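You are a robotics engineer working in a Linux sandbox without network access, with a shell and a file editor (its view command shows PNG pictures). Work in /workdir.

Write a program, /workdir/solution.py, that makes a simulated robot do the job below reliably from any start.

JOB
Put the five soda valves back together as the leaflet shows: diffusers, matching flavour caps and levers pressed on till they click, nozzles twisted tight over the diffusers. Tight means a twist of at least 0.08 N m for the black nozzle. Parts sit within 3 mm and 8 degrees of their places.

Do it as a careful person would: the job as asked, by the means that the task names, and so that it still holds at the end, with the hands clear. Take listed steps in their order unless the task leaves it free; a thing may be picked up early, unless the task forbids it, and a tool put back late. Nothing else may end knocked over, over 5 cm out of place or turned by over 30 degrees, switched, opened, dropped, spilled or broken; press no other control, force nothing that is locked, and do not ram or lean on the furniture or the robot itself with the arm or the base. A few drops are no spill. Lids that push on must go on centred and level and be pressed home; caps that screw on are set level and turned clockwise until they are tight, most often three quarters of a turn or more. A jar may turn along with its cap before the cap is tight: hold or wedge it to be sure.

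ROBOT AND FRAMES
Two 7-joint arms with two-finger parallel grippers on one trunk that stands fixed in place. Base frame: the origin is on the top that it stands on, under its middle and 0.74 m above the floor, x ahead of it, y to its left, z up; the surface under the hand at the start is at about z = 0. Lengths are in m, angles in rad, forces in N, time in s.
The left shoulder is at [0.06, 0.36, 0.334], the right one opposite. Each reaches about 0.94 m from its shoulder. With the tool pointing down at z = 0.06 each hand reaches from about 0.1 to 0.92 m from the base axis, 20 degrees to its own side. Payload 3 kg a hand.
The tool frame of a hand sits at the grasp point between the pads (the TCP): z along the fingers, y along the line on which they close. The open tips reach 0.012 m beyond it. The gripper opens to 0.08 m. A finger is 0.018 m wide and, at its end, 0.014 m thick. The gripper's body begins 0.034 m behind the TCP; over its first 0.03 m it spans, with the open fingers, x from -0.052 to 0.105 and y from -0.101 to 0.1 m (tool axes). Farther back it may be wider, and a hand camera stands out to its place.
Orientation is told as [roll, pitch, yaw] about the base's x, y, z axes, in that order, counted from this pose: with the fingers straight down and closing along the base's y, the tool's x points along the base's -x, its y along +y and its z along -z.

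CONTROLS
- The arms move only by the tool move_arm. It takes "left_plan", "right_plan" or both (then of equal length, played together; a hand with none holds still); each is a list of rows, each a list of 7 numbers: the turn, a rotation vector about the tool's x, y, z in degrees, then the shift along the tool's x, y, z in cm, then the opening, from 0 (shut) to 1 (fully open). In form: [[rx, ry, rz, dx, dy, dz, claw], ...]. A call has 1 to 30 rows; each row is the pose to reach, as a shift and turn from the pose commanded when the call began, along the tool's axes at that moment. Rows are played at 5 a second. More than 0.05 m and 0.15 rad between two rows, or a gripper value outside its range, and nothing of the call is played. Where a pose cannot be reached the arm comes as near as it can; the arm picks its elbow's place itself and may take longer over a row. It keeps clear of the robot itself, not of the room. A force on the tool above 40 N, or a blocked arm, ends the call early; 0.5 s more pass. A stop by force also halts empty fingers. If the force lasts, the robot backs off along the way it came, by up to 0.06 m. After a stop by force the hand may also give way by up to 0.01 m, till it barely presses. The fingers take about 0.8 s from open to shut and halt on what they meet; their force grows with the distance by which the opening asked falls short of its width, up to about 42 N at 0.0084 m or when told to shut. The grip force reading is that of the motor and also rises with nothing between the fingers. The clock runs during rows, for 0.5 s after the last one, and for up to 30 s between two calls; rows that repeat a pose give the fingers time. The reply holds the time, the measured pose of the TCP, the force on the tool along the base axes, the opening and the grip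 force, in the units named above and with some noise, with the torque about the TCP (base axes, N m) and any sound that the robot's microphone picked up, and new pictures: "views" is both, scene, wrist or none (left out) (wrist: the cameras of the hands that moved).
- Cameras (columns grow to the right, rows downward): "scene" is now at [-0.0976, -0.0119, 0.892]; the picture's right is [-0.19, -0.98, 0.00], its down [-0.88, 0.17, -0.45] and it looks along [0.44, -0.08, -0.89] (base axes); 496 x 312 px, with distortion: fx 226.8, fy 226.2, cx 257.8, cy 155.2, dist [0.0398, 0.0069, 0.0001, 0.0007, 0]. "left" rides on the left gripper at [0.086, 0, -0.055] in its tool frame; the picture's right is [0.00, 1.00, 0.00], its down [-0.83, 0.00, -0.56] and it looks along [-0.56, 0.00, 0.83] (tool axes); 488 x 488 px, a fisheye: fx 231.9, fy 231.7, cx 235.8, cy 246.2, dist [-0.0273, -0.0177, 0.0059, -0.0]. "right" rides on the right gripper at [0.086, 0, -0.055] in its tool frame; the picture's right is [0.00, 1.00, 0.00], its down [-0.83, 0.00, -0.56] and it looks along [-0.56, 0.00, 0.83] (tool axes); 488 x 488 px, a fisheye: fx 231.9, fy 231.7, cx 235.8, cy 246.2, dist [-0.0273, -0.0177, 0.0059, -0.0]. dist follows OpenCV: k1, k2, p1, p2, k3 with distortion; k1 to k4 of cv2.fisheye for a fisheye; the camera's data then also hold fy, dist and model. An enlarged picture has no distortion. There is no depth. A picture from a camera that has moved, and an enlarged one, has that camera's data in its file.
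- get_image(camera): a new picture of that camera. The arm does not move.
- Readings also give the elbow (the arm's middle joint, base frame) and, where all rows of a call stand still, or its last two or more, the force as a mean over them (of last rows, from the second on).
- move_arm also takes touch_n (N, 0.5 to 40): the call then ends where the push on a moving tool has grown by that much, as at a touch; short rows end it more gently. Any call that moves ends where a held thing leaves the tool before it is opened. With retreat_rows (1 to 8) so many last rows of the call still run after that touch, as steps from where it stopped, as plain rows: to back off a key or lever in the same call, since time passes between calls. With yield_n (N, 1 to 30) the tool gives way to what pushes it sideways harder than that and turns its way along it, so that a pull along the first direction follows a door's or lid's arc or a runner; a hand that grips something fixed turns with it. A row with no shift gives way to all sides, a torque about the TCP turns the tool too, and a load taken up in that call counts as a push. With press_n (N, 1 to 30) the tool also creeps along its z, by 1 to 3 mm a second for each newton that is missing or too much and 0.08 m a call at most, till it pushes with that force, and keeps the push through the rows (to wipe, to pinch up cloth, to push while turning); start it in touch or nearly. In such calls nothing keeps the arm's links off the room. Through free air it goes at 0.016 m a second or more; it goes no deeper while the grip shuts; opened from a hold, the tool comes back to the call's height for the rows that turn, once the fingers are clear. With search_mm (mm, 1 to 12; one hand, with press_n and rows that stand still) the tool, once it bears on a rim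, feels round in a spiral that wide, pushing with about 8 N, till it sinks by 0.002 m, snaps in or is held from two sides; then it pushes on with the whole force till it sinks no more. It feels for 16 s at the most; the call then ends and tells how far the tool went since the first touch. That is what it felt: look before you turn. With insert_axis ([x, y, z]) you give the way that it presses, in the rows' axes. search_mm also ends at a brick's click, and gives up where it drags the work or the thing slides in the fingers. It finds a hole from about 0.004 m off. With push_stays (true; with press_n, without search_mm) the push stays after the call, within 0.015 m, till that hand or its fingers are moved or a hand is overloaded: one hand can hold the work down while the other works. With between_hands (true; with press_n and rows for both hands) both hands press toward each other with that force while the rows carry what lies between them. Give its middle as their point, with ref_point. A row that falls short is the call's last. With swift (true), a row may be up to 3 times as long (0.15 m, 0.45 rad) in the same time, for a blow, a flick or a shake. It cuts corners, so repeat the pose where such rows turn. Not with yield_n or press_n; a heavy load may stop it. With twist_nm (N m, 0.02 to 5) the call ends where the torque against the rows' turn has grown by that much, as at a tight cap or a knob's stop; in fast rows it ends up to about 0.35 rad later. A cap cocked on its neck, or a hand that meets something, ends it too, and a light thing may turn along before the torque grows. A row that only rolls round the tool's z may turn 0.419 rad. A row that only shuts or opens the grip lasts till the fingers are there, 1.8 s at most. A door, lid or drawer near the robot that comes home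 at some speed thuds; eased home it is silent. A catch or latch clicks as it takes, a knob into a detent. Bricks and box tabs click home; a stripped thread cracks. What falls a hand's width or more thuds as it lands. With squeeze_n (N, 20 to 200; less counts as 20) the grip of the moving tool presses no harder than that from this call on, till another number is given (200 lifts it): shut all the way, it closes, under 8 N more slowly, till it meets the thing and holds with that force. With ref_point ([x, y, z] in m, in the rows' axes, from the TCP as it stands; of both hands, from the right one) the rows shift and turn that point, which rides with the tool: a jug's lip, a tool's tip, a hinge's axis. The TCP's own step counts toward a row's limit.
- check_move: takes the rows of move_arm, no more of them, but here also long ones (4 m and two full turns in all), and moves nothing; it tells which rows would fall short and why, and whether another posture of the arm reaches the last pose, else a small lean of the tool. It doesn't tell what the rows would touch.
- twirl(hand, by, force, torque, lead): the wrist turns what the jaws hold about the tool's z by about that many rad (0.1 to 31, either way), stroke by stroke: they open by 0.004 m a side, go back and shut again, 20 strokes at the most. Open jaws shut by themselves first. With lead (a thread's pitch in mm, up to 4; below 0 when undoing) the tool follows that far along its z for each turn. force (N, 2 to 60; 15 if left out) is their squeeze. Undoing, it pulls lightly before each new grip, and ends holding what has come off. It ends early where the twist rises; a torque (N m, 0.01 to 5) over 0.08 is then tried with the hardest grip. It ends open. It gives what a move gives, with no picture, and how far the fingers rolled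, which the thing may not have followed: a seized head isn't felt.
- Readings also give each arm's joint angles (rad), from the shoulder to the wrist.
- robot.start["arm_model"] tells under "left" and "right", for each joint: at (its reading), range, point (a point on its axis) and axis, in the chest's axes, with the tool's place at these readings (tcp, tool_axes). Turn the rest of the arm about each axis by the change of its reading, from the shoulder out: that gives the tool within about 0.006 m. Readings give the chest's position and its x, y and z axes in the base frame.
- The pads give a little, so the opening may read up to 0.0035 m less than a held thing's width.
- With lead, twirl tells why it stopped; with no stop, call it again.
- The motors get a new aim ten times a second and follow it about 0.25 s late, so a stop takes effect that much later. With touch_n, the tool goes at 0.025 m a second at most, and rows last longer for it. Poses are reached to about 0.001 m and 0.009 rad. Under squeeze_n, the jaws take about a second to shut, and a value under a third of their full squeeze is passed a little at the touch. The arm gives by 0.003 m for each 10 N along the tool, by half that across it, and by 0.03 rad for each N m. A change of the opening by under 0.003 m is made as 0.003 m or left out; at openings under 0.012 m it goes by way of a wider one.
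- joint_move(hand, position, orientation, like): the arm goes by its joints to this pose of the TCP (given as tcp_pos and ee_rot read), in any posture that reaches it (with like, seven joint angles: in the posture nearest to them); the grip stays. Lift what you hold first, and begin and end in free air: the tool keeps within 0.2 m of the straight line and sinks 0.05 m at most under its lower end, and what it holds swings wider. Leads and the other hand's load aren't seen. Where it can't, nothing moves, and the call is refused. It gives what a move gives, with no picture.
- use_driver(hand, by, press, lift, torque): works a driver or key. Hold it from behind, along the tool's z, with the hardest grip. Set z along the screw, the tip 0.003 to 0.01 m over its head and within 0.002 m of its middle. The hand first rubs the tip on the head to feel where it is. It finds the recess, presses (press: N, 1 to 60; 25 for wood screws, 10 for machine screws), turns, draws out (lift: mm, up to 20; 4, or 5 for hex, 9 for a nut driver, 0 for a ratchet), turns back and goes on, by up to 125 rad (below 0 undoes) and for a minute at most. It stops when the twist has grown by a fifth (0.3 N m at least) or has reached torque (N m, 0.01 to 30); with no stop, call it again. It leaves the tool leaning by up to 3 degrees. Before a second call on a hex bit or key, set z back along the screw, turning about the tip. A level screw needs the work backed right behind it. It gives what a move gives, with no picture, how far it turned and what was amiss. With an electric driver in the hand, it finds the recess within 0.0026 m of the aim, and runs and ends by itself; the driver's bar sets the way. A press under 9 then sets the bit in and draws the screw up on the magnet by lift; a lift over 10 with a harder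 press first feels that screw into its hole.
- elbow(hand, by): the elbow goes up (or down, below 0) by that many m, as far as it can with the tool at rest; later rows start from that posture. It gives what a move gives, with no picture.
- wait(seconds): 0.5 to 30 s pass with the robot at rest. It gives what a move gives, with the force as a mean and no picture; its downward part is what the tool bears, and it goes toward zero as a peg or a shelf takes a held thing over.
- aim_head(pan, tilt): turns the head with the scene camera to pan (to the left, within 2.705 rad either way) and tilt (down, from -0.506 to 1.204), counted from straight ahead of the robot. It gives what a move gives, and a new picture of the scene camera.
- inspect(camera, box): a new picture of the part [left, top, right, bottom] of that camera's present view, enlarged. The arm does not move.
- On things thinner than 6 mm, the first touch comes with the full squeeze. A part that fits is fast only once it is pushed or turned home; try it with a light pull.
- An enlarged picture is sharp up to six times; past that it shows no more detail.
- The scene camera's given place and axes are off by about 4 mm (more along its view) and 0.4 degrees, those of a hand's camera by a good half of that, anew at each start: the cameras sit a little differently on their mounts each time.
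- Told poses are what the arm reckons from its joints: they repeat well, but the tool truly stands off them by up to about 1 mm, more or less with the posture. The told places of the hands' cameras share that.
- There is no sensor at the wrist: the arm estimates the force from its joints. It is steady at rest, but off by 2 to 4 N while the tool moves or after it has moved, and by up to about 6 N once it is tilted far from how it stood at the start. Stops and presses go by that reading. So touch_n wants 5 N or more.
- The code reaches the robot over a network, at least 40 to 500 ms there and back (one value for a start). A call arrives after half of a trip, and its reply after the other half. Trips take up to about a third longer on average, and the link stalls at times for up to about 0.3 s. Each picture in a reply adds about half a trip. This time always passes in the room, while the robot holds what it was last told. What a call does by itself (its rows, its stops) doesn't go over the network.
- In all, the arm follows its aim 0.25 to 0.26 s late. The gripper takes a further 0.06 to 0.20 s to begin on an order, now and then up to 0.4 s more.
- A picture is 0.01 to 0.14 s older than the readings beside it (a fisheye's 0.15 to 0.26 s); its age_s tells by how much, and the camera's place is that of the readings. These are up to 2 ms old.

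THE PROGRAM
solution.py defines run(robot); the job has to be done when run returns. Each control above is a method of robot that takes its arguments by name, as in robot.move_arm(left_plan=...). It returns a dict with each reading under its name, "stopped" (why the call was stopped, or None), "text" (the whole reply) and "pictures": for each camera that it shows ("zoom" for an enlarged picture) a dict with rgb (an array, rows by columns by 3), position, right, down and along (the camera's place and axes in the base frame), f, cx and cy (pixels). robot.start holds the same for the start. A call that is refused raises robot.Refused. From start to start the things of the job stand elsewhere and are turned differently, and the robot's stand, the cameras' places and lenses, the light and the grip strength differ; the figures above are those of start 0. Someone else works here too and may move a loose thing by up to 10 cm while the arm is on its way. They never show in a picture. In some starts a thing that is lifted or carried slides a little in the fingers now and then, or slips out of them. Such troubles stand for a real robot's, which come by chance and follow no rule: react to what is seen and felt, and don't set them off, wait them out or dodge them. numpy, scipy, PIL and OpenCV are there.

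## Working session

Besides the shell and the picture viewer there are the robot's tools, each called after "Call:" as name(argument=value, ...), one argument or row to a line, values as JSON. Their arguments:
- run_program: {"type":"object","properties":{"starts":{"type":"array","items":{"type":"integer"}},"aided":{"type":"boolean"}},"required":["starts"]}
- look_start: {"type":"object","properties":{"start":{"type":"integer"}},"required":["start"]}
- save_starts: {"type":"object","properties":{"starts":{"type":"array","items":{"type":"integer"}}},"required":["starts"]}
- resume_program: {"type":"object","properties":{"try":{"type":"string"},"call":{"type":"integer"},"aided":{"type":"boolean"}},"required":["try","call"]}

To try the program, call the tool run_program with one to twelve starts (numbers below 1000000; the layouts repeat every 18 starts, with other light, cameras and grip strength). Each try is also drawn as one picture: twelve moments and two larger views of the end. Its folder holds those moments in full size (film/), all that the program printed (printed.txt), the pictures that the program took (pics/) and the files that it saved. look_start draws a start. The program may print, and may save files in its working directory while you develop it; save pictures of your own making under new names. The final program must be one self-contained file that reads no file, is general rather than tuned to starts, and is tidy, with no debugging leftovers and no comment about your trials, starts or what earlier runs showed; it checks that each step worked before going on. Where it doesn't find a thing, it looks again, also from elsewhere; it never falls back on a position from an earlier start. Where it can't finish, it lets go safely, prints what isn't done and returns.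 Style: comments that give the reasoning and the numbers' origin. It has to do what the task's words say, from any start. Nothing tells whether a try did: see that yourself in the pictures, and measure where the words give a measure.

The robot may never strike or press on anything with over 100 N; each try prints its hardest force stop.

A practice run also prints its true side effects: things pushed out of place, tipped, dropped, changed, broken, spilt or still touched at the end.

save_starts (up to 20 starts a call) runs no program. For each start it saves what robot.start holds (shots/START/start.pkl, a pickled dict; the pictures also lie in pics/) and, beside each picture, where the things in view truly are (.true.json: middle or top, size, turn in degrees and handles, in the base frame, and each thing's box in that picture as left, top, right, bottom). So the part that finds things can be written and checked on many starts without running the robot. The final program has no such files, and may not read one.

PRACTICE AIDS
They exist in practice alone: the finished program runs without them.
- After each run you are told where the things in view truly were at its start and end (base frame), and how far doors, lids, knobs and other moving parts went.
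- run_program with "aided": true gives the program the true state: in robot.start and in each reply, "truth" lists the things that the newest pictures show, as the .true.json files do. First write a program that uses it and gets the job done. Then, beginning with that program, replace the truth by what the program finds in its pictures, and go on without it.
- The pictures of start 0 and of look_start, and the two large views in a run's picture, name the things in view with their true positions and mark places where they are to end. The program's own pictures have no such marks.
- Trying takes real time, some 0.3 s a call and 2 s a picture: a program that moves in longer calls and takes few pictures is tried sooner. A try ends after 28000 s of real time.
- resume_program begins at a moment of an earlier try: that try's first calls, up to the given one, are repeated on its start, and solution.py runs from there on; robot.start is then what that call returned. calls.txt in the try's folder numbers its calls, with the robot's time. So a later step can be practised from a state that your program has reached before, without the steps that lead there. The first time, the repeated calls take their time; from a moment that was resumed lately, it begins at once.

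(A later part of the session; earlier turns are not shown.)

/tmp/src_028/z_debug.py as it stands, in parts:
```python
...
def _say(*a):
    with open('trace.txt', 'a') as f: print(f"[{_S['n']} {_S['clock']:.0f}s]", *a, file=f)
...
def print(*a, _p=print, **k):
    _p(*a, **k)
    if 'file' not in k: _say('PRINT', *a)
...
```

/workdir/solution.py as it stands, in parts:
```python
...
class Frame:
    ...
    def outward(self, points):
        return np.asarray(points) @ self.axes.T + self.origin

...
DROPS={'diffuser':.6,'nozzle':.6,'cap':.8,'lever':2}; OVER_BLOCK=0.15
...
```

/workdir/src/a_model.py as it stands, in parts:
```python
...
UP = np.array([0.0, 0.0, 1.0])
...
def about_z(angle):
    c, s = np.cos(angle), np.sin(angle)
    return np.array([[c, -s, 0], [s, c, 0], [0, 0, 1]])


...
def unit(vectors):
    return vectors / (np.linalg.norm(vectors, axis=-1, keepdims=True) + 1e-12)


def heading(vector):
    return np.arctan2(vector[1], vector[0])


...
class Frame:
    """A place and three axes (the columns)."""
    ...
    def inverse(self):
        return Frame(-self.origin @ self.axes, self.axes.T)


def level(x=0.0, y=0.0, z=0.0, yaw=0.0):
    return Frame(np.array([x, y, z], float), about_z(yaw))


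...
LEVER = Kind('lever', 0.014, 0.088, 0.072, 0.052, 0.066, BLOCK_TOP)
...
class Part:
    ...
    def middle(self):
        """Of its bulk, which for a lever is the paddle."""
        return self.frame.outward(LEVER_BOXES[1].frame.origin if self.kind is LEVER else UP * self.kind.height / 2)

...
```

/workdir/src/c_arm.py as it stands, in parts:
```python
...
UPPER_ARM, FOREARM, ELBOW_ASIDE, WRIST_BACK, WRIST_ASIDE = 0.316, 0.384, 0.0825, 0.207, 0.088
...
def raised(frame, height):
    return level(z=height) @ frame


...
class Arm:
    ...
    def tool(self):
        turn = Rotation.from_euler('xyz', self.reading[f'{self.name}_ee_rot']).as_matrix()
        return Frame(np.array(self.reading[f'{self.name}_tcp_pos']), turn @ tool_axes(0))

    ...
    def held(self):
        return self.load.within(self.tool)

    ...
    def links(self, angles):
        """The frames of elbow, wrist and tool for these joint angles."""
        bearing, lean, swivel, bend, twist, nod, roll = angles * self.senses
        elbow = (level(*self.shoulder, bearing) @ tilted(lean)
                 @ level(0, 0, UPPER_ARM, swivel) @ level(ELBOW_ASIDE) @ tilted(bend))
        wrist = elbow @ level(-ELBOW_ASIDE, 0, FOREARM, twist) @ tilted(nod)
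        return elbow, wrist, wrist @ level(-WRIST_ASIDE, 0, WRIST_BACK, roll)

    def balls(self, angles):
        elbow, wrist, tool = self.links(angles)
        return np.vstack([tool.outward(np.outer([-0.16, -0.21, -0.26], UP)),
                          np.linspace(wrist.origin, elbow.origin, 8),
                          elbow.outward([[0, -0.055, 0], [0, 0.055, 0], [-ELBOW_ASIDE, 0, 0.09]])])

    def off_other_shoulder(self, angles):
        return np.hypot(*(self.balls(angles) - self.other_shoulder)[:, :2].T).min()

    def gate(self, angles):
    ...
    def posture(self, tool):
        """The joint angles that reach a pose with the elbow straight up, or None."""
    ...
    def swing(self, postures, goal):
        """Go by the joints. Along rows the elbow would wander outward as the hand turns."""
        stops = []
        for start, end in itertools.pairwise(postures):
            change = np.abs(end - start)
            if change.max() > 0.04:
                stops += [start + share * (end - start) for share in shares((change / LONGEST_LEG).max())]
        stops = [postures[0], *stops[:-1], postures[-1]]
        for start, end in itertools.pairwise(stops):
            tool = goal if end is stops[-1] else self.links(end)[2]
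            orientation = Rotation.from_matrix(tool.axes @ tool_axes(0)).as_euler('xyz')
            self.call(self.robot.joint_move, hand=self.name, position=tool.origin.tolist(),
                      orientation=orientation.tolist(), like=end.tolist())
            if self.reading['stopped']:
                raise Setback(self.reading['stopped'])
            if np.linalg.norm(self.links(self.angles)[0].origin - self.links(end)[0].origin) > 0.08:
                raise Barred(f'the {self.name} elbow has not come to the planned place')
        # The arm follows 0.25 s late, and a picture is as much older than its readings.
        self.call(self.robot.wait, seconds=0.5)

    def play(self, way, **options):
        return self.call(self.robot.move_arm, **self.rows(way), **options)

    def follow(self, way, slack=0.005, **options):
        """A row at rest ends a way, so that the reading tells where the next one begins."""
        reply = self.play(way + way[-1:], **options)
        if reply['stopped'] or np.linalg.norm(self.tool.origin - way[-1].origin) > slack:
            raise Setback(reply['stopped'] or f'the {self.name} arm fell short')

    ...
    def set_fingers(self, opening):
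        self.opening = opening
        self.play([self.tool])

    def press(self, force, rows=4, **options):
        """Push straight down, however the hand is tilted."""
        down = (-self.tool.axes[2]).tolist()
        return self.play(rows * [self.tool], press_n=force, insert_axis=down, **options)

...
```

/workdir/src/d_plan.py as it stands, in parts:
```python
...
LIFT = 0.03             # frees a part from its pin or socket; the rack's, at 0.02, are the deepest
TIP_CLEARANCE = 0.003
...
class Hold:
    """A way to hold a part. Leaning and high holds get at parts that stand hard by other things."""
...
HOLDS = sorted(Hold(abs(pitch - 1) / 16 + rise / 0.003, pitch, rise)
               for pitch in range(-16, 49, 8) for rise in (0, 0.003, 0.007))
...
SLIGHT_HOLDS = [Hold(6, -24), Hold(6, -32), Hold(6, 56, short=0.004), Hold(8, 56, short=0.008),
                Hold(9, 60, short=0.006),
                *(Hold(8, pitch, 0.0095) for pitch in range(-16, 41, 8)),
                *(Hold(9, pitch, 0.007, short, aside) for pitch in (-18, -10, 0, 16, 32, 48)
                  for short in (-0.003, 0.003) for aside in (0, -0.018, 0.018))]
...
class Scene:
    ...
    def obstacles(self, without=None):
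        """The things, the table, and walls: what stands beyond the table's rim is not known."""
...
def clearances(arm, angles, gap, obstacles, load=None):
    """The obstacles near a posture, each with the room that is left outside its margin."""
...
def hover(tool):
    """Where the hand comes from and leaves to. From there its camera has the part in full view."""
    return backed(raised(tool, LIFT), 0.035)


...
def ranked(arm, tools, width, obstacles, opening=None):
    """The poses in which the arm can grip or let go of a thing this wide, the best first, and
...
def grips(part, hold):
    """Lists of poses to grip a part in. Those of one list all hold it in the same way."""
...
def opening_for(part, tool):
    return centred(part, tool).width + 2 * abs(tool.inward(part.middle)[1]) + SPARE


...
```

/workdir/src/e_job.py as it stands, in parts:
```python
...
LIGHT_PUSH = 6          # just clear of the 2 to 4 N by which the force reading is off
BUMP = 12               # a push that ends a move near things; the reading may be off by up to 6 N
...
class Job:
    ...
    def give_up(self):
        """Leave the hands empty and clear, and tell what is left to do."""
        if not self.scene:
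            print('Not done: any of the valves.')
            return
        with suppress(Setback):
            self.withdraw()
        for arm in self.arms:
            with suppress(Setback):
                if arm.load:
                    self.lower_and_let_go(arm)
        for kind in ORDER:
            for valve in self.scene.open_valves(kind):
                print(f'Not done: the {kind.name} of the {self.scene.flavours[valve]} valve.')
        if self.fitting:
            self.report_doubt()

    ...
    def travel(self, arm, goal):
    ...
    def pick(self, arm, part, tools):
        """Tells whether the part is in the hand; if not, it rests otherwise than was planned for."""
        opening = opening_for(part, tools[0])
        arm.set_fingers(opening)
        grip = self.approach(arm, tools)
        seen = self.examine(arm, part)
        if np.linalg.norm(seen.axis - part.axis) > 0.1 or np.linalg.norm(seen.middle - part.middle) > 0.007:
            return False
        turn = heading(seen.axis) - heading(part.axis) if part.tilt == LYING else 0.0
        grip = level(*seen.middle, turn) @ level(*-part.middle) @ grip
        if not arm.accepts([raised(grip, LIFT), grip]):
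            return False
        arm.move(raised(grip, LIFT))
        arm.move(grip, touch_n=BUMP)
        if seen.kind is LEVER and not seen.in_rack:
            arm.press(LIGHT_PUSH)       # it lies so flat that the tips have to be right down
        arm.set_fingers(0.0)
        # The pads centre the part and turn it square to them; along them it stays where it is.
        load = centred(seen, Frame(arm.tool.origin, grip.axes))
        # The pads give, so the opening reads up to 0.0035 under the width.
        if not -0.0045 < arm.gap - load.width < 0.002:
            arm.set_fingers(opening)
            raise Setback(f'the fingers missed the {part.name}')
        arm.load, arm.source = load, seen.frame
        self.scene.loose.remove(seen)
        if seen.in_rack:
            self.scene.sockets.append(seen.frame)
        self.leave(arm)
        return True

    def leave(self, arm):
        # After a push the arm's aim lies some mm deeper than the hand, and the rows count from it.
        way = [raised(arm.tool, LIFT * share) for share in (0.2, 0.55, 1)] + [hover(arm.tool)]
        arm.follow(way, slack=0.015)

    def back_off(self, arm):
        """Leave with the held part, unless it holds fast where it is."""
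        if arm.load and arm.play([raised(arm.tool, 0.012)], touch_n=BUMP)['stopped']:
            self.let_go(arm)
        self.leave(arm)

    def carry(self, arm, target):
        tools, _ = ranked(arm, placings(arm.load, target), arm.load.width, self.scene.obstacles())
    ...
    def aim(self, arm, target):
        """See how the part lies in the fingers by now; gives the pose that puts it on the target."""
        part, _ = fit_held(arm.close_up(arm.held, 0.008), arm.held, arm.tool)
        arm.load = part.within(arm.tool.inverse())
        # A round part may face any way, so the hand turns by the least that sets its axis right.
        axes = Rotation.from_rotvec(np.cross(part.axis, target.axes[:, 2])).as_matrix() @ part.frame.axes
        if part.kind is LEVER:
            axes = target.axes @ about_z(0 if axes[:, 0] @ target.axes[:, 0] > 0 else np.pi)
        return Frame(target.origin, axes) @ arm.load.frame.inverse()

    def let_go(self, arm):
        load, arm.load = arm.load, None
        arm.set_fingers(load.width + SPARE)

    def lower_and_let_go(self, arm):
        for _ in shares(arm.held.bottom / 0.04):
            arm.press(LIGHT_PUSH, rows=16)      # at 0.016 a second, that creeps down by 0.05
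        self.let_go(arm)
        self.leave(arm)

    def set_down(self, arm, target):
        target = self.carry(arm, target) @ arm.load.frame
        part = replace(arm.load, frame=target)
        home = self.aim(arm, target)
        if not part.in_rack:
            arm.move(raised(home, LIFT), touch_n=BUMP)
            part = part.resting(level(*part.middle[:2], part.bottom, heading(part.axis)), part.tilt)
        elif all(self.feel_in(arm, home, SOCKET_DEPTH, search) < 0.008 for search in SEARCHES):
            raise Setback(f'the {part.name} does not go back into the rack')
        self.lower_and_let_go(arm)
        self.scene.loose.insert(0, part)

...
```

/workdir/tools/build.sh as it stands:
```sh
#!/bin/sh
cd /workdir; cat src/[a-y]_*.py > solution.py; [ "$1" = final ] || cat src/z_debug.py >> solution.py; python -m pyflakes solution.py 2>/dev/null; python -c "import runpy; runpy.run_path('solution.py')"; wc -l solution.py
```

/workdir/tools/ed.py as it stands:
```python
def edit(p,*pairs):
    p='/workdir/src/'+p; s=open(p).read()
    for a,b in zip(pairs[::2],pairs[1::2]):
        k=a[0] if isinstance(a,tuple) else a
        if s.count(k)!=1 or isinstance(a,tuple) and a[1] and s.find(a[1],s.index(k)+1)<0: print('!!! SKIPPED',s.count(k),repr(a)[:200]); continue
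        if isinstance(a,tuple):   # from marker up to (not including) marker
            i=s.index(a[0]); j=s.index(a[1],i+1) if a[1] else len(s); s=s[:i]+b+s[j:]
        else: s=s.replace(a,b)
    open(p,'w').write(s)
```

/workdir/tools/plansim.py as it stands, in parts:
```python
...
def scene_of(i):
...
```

```bash
cd /workdir/tools && python3 - <<'E'
from ed import edit
edit('c_arm.py', "self.links(end)[0].origin) > 0.08:", "self.links(end)[0].origin) > 0.05:")
edit('e_job.py',
"""                with suppress(Setback):
                    self.back_off(arm)
                if arm.load:""",
"""                with suppress(Setback):
                    if arm.tool.origin[2] < LEVER.seat + LEVER.height + LIFT:
                        self.back_off(arm)
                if arm.load:""",
"""        if seen.kind is LEVER and not seen.in_rack:
            arm.press(LIGHT_PUSH)       # it lies so flat that the tips have to be right down""",
"""        if seen.middle[2] - seen.bottom < 0.005:
            arm.press(LIGHT_PUSH)       # a lever lies so flat that the tips have to be right down""",
"    def leave(self, arm):", "    def leave(self, arm, **options):",
"arm.follow(way, slack=0.015)", "arm.follow(way, slack=0.015, **options)",
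"""            self.let_go(arm)
        self.leave(arm)

    def carry""", """            self.let_go(arm)
        self.leave(arm, touch_n=BUMP)

    def carry""",
"""        if part.kind is LEVER:
            axes = target.axes @ about_z(0 if axes[:, 0] @ target.axes[:, 0] > 0 else np.pi)
        return Frame(target.origin, axes) @ arm.load.frame.inverse()""",
"""        return (target if part.kind is LEVER else Frame(target.origin, axes)) @ arm.load.frame.inverse()""",
("    def lower_and_let_go", "        self.let_go(arm)\n        self.leave(arm)\n\n    def set_down"),
'''    def lower_and_let_go(self, arm):
        height = np.inf
        while arm.tool.origin[2] < height - 0.01:       # till something bears the part
            height = arm.tool.origin[2]
            arm.press(LIGHT_PUSH, rows=16)
''',
"""        target = self.carry(arm, target) @ arm.load.frame
""",
"""        # Finger tips that were right down on the table need their clearance back for the way.
        over = self.carry(arm, raised(target, TIP_CLEARANCE))
        target = raised(over, -TIP_CLEARANCE) @ arm.load.frame
""",
"heading(part.axis)), part.tilt)", "heading(part.axis)), part.tilt, part.on_edge)")
E
cat > drop.py <<'E'

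# practice only: let parts fall on their way
_carry = Job.carry
def _dropping(self, arm, target):
    rng = _S.setdefault('rng', np.random.default_rng(int(abs(self.robot.start['pictures']['left']['f']) * 1e4)))
    k = arm.load.kind.name
    if 'drops' not in _S: _S['drops'] = {n: int(p + rng.uniform()) for n, p in DROPS.items()}
    left = _S['drops']
    if not (left.get(k) and target.origin[2] > 0.045 and arm.held.tilt == 0 and rng.uniform() < 0.5):
        return _carry(self, arm, target)
    left[k] -= 1
    share = rng.uniform(0.8, 1.05) if rng.uniform() < OVER_BLOCK else rng.uniform(0.03, 0.45)
    way = (target.origin - arm.held.frame.origin) * share + rng.uniform(-.02, .02, 3)
    for up in (0, 0.03, 0.06, 0.1):
        with suppress(Barred):
            goal = level(*way[:2], max(way[2], 0) + up) @ arm.tool
            if all(room > 0.005 for _, room in clearances(arm, arm.posture(goal) if arm.posture(goal) is not None else arm.angles, 0.06, self.scene.obstacles(), arm.load)):
                self.travel(arm, goal); break
    arm.opening = arm.gap + 0.012; load, arm.load = arm.load, None
    kick = unit(np.r_[way[:2], 0] + 0) * rng.uniform(0.002, 0.012)
    arm.play([level(*kick * n + UP * 0.004 * n) @ arm.tool for n in (1, 2, 3)]); arm.load = load
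    _say('DROPPED', k, arm.tool.origin); arm.set_fingers(0.0); arm.set_fingers(0.0)
Job.carry = _dropping
E
cd /workdir; tools/build.sh; cat > /tmp/t1.py <<'E'
exec(open('/workdir/tools/plansim.py').read().split("if __name__")[0])
for i in (0,1,2,3,4):
    sc,arms=scene_of(i); print(sc.table)
    for a in arms:
        q=a.posture(a.rest); print(a.name,[(np.round(s.frame.origin,2),round(r,3)) for s,r in clearances(a,q,0.08,sc.obstacles())],a.off_other_shoulder(q))
E
python /tmp/t1.py; time python tools/plansim.py "range(18)"
```

```text
1986 solution.py
(array([ 0.  , -0.79]), array([0.795, 0.51 ]))
left [] 0.6719096007789458
right [] 0.6711173605405559
(array([ 0.  , -0.79]), array([0.795, 0.51 ]))
left [] 0.6713154188747064
right [] 0.6717115389949189
(array([ 0.  , -0.54]), array([0.745, 0.76 ]))
left [] 0.6715134783598334
right [] 0.6715134783598334
(array([ 0.  , -0.69]), array([0.795, 0.61 ]))
left [] 0.6711173605405559
right [] 0.6719096007789459
(array([ 0.  , -0.79]), array([0.795, 0.51 ]))
left [] 0.6717115389949189
right [] 0.6713154188747064
(0, 20, 127, ['noz lp0+0R', 'dif lp0+7', 'cap rp32+3R'])
(1, 20, 104, ['dif lp0+7', 'cap rp24+2'])
(2, 20, 83, ['dif lp32+3', 'noz rp24+0', 'cap rp40+3'])
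(3, 19, 94, ['dif lp48+3', 'noz rp32+0', 'cap rp32+3'])
(4, 20, 106, ['cap rp40+3', 'cap lp40+3!12'])
(5, 20, 114, ['dif lp40+3', 'noz lp32+0', 'cap lp40+3!13', 'cap rp16+7'])
(6, 20, 118, ['cap rp40+3'])
(7, 20, 152, ['noz rp16+0R', 'dif lp48+7RA', 'cap rp24+2', 'cap lp32+3', 'cap rp-8+7'])
(8, 20, 104, ['cap rp48+3'])
Still running in the background as job /tmp/bash_jobs.1000/518f0e7bc73b (pid 8220).
```

```bash
cd /workdir; tail -9 /tmp/bash_jobs.1000/518f0e7bc73b/stdout; (echo "DROPS={'diffuser':.3,'nozzle':.5,'cap':.3,'lever':1.3}; OVER_BLOCK=0.25"; cat tools/drop.py) >> solution.py; python -c "import runpy; runpy.run_path('solution.py')"
```

```text
(9, 20, 94, ['dif lp24+2', 'dif rp32+3', 'noz lp24+0'])
(10, 20, 82, ['noz lp40+0', 'cap lp24+2', 'cap lp24+2'])
(11, 20, 87, ['dif rp32+3', 'noz lp32+0', 'cap rp32+3', 'cap rp32+3'])
(12, 20, 100, ['cap rp56+6R', 'lev rp0+0'])
(13, 20, 125, ['noz lp0+7', 'noz lp32+0', 'cap rp32+3', 'cap rp48+3'])
(14, 20, 287, ['cap rp0+0R', 'cap rp0+0R', 'FAIL cap[([-0.109, -0.099], [0.21, -0.33])]'])
(15, 20, 169, ['dif lp56+6R', 'cap rp0+7'])
(16, 20, 108, ['noz lp24+0R', 'dif lp48+3', 'cap lp24+2'])
(17, 20, 108, ['noz lp24+0', 'cap rp40+3', 'cap rp48+3'])
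```

```bash
cd /workdir; ls -d runs/*start14 runs/*start32 runs/*start50 runs/*start68; for r in $(ls -d runs/*start14 runs/*start32 runs/*start50 runs/*start68); do echo $r; grep -E "plan .*cap" $r/trace.txt | cut -c1-150; tail -2 $r/printed.txt; done 2>&1 | tail -40; cat tools/why.py
```

```text
runs/010_start32
runs/016_start14
runs/021_start50
runs/022_start14
runs/023_start68
runs/024_start68
runs/010_start32
grep: runs/010_start32/trace.txt: No such file or directory
[0.311, 0.3596, 0.6199] [0.41, -0.569, -0.244, 1.796, -0.059, 2.278, 0.195] [-0.026, 0.4189, 0.6431] None False
[0.3099, -0.3605, 0.6199] [-0.14, -0.55, 0.082, 1.799, 0.021, 2.271, -0.063] [-0.0331, -0.3401, 0.646] None False
runs/016_start14
    weights = np.concatenate([clear for _, _, clear in found])
ValueError: need at least one array to concatenate
runs/021_start50
[64 74s] plan orange cap [ 0.208 -0.328] left valve None to [0.61  0.204 0.   ] grips 1 pitch -8 cost 10.58 28.5s
Not finished: the left arm finds no clear way
calls 77 clock 115.8 real 158
runs/022_start14
runs/023_start68
[66 71s] plan brown cap [ 0.41 -0.44] right valve None to [0.61 0.15 0.  ] grips 1 pitch 24 cost 4.37 43.8s
[88 122s] plan orange cap [ 0.206 -0.33 ] left valve None to [0.52 0.27 0.  ] grips 2 pitch -10 cost 32.83 27.2s
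Not finished: the right arm does not get there
calls 486 clock 797.6 real 911
runs/024_start68
[65 68s] plan orange cap [ 0.208 -0.328] left valve None to [0.61 0.18 0.  ] grips 1 pitch -8 cost 32.05 22.6s
[87 122s] plan orange cap [ 0.208 -0.328] left valve None to [0.61 0.15 0.  ] grips 1 pitch -8 cost 32.05 17.1s
[123 207s] plan brown cap [ 0.412 -0.438] right valve None to [0.58 0.12 0.  ] grips 1 pitch 24 cost 4.88 10.8s
[492 907s] plan brown cap [0.584 0.122] left valve 4 to [ 0.2629 -0.094   0.05  ] grips 13 pitch 0 cost 1.50 5.1s
[517 946s] plan orange cap [0.58  0.242] left valve 3 to [ 0.2631 -0.162   0.05  ] grips 31 pitch 0 cost 1.58 3.2s
[542 983s] plan red cap [ 0.45  -0.276] left valve 0 to [ 0.2637 -0.366   0.05  ] grips 4 pitch 16 cost 3.28 8.6s
[565 1019s] plan blue cap [ 0.554 -0.56 ] right valve None to [0.55 0.21 0.  ] grips 32 pitch 0 cost 1.12 31.3s
[589 1083s] plan blue cap [0.55 0.21] left valve 2 to [ 0.2633 -0.23    0.05  ] grips 31 pitch 0 cost 1.59 2.3s
[618 1126s] plan green cap [ 0.25  -0.668] right valve None to [0.49 0.18 0.  ] grips 13 pitch 8 cost 1.58 11.4s
[643 1178s] plan green cap [0.49 0.18] left valve 1 to [ 0.2635 -0.298   0.05  ] grips 23 pitch 8 cost 2.56 4.7s
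Looking again: the left arm does not get there
calls 809 clock 1397.6 real 1493
exec(open('/workdir/tools/plansim.py').read().split("def sim")[0])
def why(sc,arms,part,n=6):
    obs=sc.obstacles(without=part); L=[]
    for hold in HOLDS+SLIGHT_HOLDS:
        for k,t in enumerate(grips(part,hold)[0]):
            sk=hand_skin(round(part.width+SPARE,3)); P=t.outward(sk); lo,hi=P.min(0)-.02,P.max(0)+.02
            d=[((s.distance(P)-s.margin),j) for j,s in enumerate(obs) if (s.bounds[0]<hi).all() and (s.bounds[1]>lo).all()]
            dd,j=min(d,key=lambda x:x[0].min())
            if dd.min()>-.008:
                reach=''.join(a.name[0] for a in arms if a.posture(t) is not None and a.posture(hover(t)) is not None)
                free=''.join(a.name[0] for a in arms if ranked(a,[t],part.width,obs)[0]) if dd.min()>0 else ''
                if reach: L.append((round(dd.min()*1000,1),hold.pitch,hold.rise,hold.short,k*10,reach,free,str(sk[dd.argmin()].round(3)),str(obs[j].frame.origin.round(2))))
    for l in sorted(L)[::-1][:n]: print('   ',*l)
if __name__=='__main__':
    sc,arms=scene_of(int(sys.argv[1])); part=min(sc.loose,key=lambda p:np.linalg.norm(p.middle[:2]-eval(sys.argv[2]))); print(part.middle); why(sc,arms,part,int(os.environ.get("N",6)))
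    print([s.origin[:2] for s in free_spots(sc,arms,part)[:4]])
```

```bash
cd /workdir; cat > /tmp/t2.py <<'E'
import sys
exec(open('/workdir/tools/plansim.py').read().split("def sim")[0])
sc,arms=scene_of(14); part=min(sc.loose,key=lambda p:np.linalg.norm(p.middle[:2]-[.21,-.33])); print(part.middle, sc.block.origin)
for sq in (0,0.001,0.002):
    sc.squeeze=sq; t0=time.time()
    obs=sc.obstacles(without=part)
    for hold in HOLDS+SLIGHT_HOLDS:
        tools=grips(part,hold)[0]
        for a in arms:
            r,c=ranked(a,tools,part.width,obs,opening_for(part,tools[0]))
            if r: print(sq,hold,a.name,len(r),round(c,1),round(a.off_other_shoulder(a.posture(r[0])),3))
    print(time.time()-t0)
E
python /tmp/t2.py; python tools/why.py 14 "[.21,-.33]"
```

```text
[ 0.206  -0.329   0.0085] [ 0.315 -0.23   0.   ]
1.8097131252288818
1.8140785694122314
2.041996955871582
[ 0.206  -0.329   0.0085]
    5.5 0 0.007 -0.003 170 l  [ 0.016 -0.102 -0.034] [ 0.32 -0.23  0.02]
    2.9 -10 0.007 -0.003 180 l  [ 0.096 -0.014 -0.049] [ 0.32 -0.23  0.02]
    2.3 -10 0.007 0.003 190 l  [ 0.022  0.053 -0.034] [ 0.32 -0.23  0.02]
    1.9 0 0.007 -0.003 180 l  [-0.053  0.018 -0.087] [ 0.06 -0.36  0.09]
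    1.8 -8 0.0095 0.0 180 l  [-0.053  0.018 -0.046] [ 0.06 -0.36  0.09]
    1.8 -8 0.007 0.0 180 l  [-0.053  0.018 -0.046] [ 0.06 -0.36  0.09]
[array([0.6 , 0.17]), array([0.38, 0.29])]
```

```bash
cd /workdir; cat > /tmp/t2.py <<'E'
import sys
exec(open('/workdir/tools/plansim.py').read().split("def sim")[0])
sc,arms=scene_of(14); part=min(sc.loose,key=lambda p:np.linalg.norm(p.middle[:2]-[.21,-.33])); print(part.middle, sc.block.origin)
obs=sc.obstacles(without=part); a=arms[0]
for hold,k in ((Hold(0,0,.007,-.003),17),(Hold(0,-10,.007,-.003),18),(Hold(0,-10,.007,.003),19),(Hold(0,-8,.007),18),(Hold(0,-8,.0095),18)):
    t=grips(part,hold)[0][k]
    for pose in (t,raised(t,LIFT),hover(t)):
        q=a.posture(pose); print(hold.pitch,k,round(a.off_other_shoulder(q),3),sorted([(round(r*1000,1),str(s.frame.origin.round(2))) for s,r in clearances(a,q,.034,obs)])[:2])
E
python /tmp/t2.py; sed -n 1,200p runs/024_start68/trace.txt | awk '{n=substr($1,2)+0} n>=65 && n<=105' | cut -c1-190; cat runs/024_start68/printed.txt
```

```text
[ 0.206  -0.329   0.0085] [ 0.315 -0.23   0.   ]
0 17 0.152 [(np.float64(-21.5), '[0.   0.   0.28]'), (np.float64(-2.8), '[ 0.06 -0.36  0.09]')]
0 17 0.152 [(np.float64(-17.5), '[0.   0.   0.28]'), (np.float64(-2.8), '[ 0.06 -0.36  0.09]')]
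0 17 0.152 [(np.float64(-11.9), '[0.   0.   0.28]'), (np.float64(-2.8), '[ 0.06 -0.36  0.09]')]
-10 18 0.179 [(np.float64(-14.8), '[0.   0.   0.28]'), (np.float64(2.9), '[ 0.32 -0.23  0.02]')]
-10 18 0.179 [(np.float64(-11.5), '[0.   0.   0.28]'), (np.float64(6.5), '[ 0.06 -0.36  0.09]')]
-10 18 0.185 [(np.float64(-5.4), '[0.   0.   0.28]'), (np.float64(12.6), '[ 0.06 -0.36  0.09]')]
-10 19 0.174 [(np.float64(-16.7), '[0.   0.   0.28]'), (np.float64(-3.4), '[ 0.32 -0.3   0.06]')]
-10 19 0.174 [(np.float64(-12.9), '[0.   0.   0.28]'), (np.float64(2.9), '[ 0.06 -0.36  0.09]')]
-10 19 0.18 [(np.float64(-5.9), '[0.   0.   0.28]'), (np.float64(9.0), '[ 0.06 -0.36  0.09]')]
-8 18 0.171 [(np.float64(-17.3), '[0.   0.   0.28]'), (np.float64(1.7), '[ 0.06 -0.36  0.09]')]
-8 18 0.171 [(np.float64(-13.7), '[0.   0.   0.28]'), (np.float64(1.7), '[ 0.06 -0.36  0.09]')]
-8 18 0.176 [(np.float64(-7.5), '[0.   0.   0.28]'), (np.float64(6.9), '[ 0.06 -0.36  0.09]')]
-8 18 0.171 [(np.float64(-17.0), '[0.   0.   0.28]'), (np.float64(1.7), '[ 0.06 -0.36  0.09]')]
-8 18 0.171 [(np.float64(-13.3), '[0.   0.   0.28]'), (np.float64(2.0), '[ 0.06 -0.36  0.09]')]
-8 18 0.176 [(np.float64(-7.1), '[0.   0.   0.28]'), (np.float64(7.2), '[ 0.06 -0.36  0.09]')]
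[65 68s] locate [ 0.406 -0.562  0.   ] -0.026 0.67 0.7s
[65 68s] find_levers [array([ 0.378, -0.501]), array([ 0.376, -0.561]), array([ 0.374, -0.621]), array([ 0.437, -0.533]), array([ 0.435, -0.593])] 0.1s
[65 68s] find_parts ['blue cap [ 0.554 -0.56 ]', 'black nozzle [ 0.172 -0.026]', 'black nozzle [ 0.242 -0.012]', 'black nozzle [0.448 0.094]', 'green cap [ 0.25  -0.668]', 'black nozzle [0.3
[65 68s] plan orange cap [ 0.208 -0.328] left valve None to [0.61 0.18 0.  ] grips 1 pitch -8 cost 32.05 22.6s
[66 89s]    . move_ l  [0.31, 0.3595, 0.62] [0.0, 0.386, 0.001] [-0.5, 0.6, 1.4] 0.034 j3 -0.003 el 0.6471  
[67 91s]    . joint l  [0.4946, 0.0321, 0.4431] [-0.225, 0.056, -1.618] [-1.3, 0.4, 0.7] 0.034 j3 0.113 el 0.6409  
[68 93s]    . joint l  [0.2784, -0.3146, 0.1473] [-0.002, -0.141, 3.14] [-0.3, -0.3, 1.8] 0.034 j3 0.047 el 0.515  
[70 100s]    . move_ l {'touch_n': 12} [0.2134, -0.3281, 0.0806] [0.0, -0.141, 3.141] [0.5, 0.7, 0.9] 0.034 j3 0.574 el 0.4701  
[72 100s] fit_standing orange cap [ 0.2068 -0.3297  0.0085] sup 0.93 moved [-1.2 -1.7  0. ] axis [0. 0. 1.] vs truth [ 0.8 -0.7 -0.5] tilt 0 orange flavour cap 0.2s
[73 103s]    . move_ l  [0.207, -0.3291, 0.0452] [-0.002, -0.134, -3.14] [1.0, 0.7, 1.4] 0.034 j3 1.531 el 0.2829  
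[74 103s]    . move_ l {'touch_n': 12} [0.207, -0.3291, 0.0453] [-0.002, -0.134, -3.14] [0.9, 0.9, 1.4] 0.034 j3 1.531 el 0.2829 ["left hand out of reach, approached as far as the arm can: r
[74 103s] PRINT Looking again: the left arm fell short
[75 104s]    . move_ l  [0.207, -0.3291, 0.0453] [-0.002, -0.134, -3.14] [0.9, 1.0, 1.3] 0.042 j3 1.531 el 0.2829  
[76 106s]    . move_ l  [0.2115, -0.3285, 0.1098] [-0.002, -0.134, -3.14] [1.0, 0.8, 0.3] 0.042 j3 1.428 el 0.3509  
[77 111s]    . move_ l {'touch_n': 12} [0.2802, -0.3154, 0.1801] [-0.002, -0.136, -3.14] [0.2, 0.9, 1.5] 0.042 j3 1.499 el 0.382  
[78 113s]    . elbow l {'by': 0.3} [0.2802, -0.3154, 0.1812] [0.0, -0.136, -3.14] [-0.1, 0.5, 0.8] 0.042 j3 0.105 el 0.5269 ['left hand out of reach, approached as far as the arm can: row 1'
[79 114s]    . joint l  [0.2804, -0.3155, 0.1816] [0.0, -0.136, -3.14] [0.4, 0.8, 0.6] 0.042 j3 0.072 el 0.527  
[80 117s]    . joint l  [0.4899, 0.0377, 0.4571] [-0.225, 0.056, -1.609] [-0.2, 0.3, 1.2] 0.042 j3 -0.047 el 0.6428  
[81 120s]    . joint l  [0.3105, 0.3599, 0.6199] [0.0, 0.382, -0.005] [-0.1, 1.0, 2.3] 0.042 j3 -0.003 el 0.6468  
[83 122s]    . move_ l  [0.3104, 0.3599, 0.6199] [0.0, 0.383, 0.003] [0.0, 1.1, 2.3] 0.08 j3 -0.003 el 0.6468  
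[87 122s] locate [ 0.404 -0.562  0.   ] -0.026 0.67 2.1s
[87 122s] find_levers [array([ 0.376, -0.501]), array([ 0.374, -0.561]), array([ 0.372, -0.621]), array([ 0.435, -0.533]), array([ 0.433, -0.593])] 0.2s
[87 122s] find_parts ['blue cap [ 0.554 -0.56 ]', 'black nozzle [ 0.242 -0.012]', 'black nozzle [ 0.172 -0.026]', 'black nozzle [0.448 0.094]', 'black nozzle [0.364 0.084]', 'green cap [ 0.2
[87 122s] plan orange cap [ 0.208 -0.328] left valve None to [0.61 0.15 0.  ] grips 1 pitch -8 cost 32.05 17.1s
[88 141s]    . move_ l  [0.3104, 0.3599, 0.6199] [0.0, 0.383, 0.003] [0.0, 1.1, 2.1] 0.0337 j3 -0.003 el 0.6468  
[89 143s]    . joint l  [0.4958, 0.0322, 0.4426] [-0.227, 0.053, -1.618] [0.5, 1.5, 0.7] 0.0337 j3 0.113 el 0.641  
[90 145s]    . joint l  [0.2786, -0.3147, 0.1469] [0.0, -0.141, 3.14] [-2.4, 0.5, -0.4] 0.0337 j3 0.054 el 0.5148  
[92 152s]    . move_ l {'touch_n': 12} [0.2122, -0.3279, 0.0801] [0.002, -0.141, -3.141] [-1.1, 1.4, 1.4] 0.0337 j3 0.559 el 0.4709  
[94 152s] fit_standing orange cap [ 0.2071 -0.3296  0.0085] sup 0.91 moved [-0.9 -1.6  0. ] axis [0. 0. 1.] vs truth [ 1.1 -0.6 -0.5] tilt 0 orange flavour cap 0.2s
[95 153s]    . move_ l  [0.2073, -0.3295, 0.046] [-0.005, -0.14, -3.14] [-0.9, 0.3, 0.2] 0.0337 j3 0.536 el 0.451  
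[96 156s]    . move_ l {'touch_n': 12} [0.2077, -0.3293, 0.016] [0.002, -0.133, -3.141] [0.9, 1.0, 0.0] 0.0337 j3 0.511 el 0.434  
[97 156s]    . move_ l  [0.2077, -0.3293, 0.0161] [0.002, -0.133, -3.141] [0.7, 0.8, 0.2] 0.0226 j3 0.511 el 0.434  
[98 158s]    . move_ l  [0.2121, -0.3298, 0.0803] [0.002, -0.133, -3.141] [-0.9, -0.1, 0.3] 0.0226 j3 0.559 el 0.4701  
[99 163s]    . move_ l {'touch_n': 12} [0.2807, -0.3165, 0.1508] [0.002, -0.133, -3.141] [-0.5, 0.5, 0.4] 0.0226 j3 0.593 el 0.498  
[99 163s]   REFUSED joint_move [0.28069268036174994, -0.31650293173699984, 0.330000985432206] it found no way there; nothing moved
[99 163s]   REFUSED joint_move [0.28069268036174994, -0.31650293173699984, 0.330000985432206] it found no way there; nothing moved
[99 163s]   REFUSED joint_move [0.28069268036174994, -0.31650293173699984, 0.330000985432206] it found no way there; nothing moved
[99 163s]   REFUSED joint_move [0.28069268036174994, -0.31650293173699984, 0.330000985432206] it found no way there; nothing moved
[99 163s]   REFUSED joint_move [0.28069268036174994, -0.31650293173699984, 0.330000985432206] it found no way there; nothing moved
[99 163s]   REFUSED joint_move [0.28069268036174994, -0.31650293173699984, 0.330000985432206] it found no way there; nothing moved
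[99 163s]   REFUSED joint_move [0.28069268036174994, -0.31650293173699984, 0.330000985432206] it found no way there; nothing moved
[99 163s]   REFUSED joint_move [0.28069268036174994, -0.31650293173699984, 0.330000985432206] it found no way there; nothing moved
[99 163s]   REFUSED joint_move [0.28069268036174994, -0.31650293173699984, 0.330000985432206] it found no way there; nothing moved
[99 163s]   REFUSED joint_move [0.28069268036174994, -0.31650293173699984, 0.330000985432206] it found no way there; nothing moved
[99 163s] PRINT Looking again: the left arm does not get there
[100 172s]    . move_ l {'touch_n': 12} [0.2805, -0.316, 0.1625] [0.001, -0.141, 3.133] [-0.8, 1.4, -0.8] 0.0226 j3 0.606 el 0.502  
[101 174s]    . move_ l  [0.2852, -0.3163, 0.2276] [0.001, -0.14, 3.133] [0.8, 1.4, 1.1] 0.0226 j3 0.639 el 0.5231  
[102 176s]    . elbow l {'by': 0.3} [0.2856, -0.3167, 0.2274] [0.002, -0.136, 3.135] [0.7, 1.4, 1.3] 0.0226 j3 0.169 el 0.537 ['left hand out of reach, approached as far as the arm can: row 
[102 176s]   REFUSED joint_move [0.2855928316069995, -0.3167029275036896, 0.3300009842992926] it found no way there; nothing moved
[102 176s]   REFUSED joint_move [0.2855928316069995, -0.3167029275036896, 0.3300009842992926] it found no way there; nothing moved
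[103 178s]    . joint l  [0.2861, -0.3163, 0.2397] [0.002, -0.136, 3.135] [-0.2, 0.7, 0.9] 0.0226 j3 0.056 el 0.5397  
[104 181s]    . joint l  [0.5289, -0.0661, 0.248] [0.014, 0.017, -1.035] [-0.1, 0.1, 1.0] 0.0226 j3 0.019 el 0.6042  
[105 184s]    . joint l  [0.5772, 0.2347, 0.2395] [0.007, -0.141, 1.04] [-0.4, 0.1, -0.3] 0.0226 j3 -0.07 el 0.6451  
Looking again: the left arm fell short
Looking again: the left arm does not get there
Looking again: the left arm does not get there
calls 809 clock 1397.6 real 1493
```

```bash
cd /workdir/tools && python3 - <<'E'
from ed import edit
edit('c_arm.py', ("    def balls(self", "    def off_other_shoulder"),
'''    def balls(self, angles):
        elbow, wrist, tool = self.links(angles)
        # The elbow's wide housing matters toward the walls; to the trunk it gives way by itself.
        housing = elbow.outward([[0, -0.055, 0], [0, 0.055, 0], [-ELBOW_ASIDE, 0, 0.09]])
        return np.vstack([tool.outward(np.outer([-0.16, -0.21, -0.26], UP)),
                          np.linspace(wrist.origin, elbow.origin, 8),
                          housing[np.abs(housing[:, 1]) > 0.25]])

''')
E
cd ..; tools/build.sh; (echo "DROPS={'diffuser':.3,'nozzle':.5,'cap':.3,'lever':1.3}; OVER_BLOCK=0.25"; cat tools/drop.py) >> solution.py; python -c "import runpy; runpy.run_path('solution.py')"; python /tmp/t2.py | head -6; rm -rf /tmp/src_030; cp -r src /tmp/src_030
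```

```text
1988 solution.py
[ 0.206  -0.329   0.0085] [ 0.315 -0.23   0.   ]
0 17 0.152 [(np.float64(-2.8), '[ 0.06 -0.36  0.09]'), (np.float64(5.5), '[ 0.32 -0.23  0.02]')]
0 17 0.152 [(np.float64(-2.8), '[ 0.06 -0.36  0.09]'), (np.float64(9.0), '[ 0.06 -0.36  0.27]')]
0 17 0.152 [(np.float64(-2.8), '[ 0.06 -0.36  0.09]'), (np.float64(9.0), '[ 0.06 -0.36  0.27]')]
-10 18 0.179 [(np.float64(2.9), '[ 0.32 -0.23  0.02]'), (np.float64(4.6), '[ 0.32 -0.3   0.05]')]
-10 18 0.179 [(np.float64(6.5), '[ 0.06 -0.36  0.09]'), (np.float64(19.5), '[ 0.32 -0.3   0.06]')]
```

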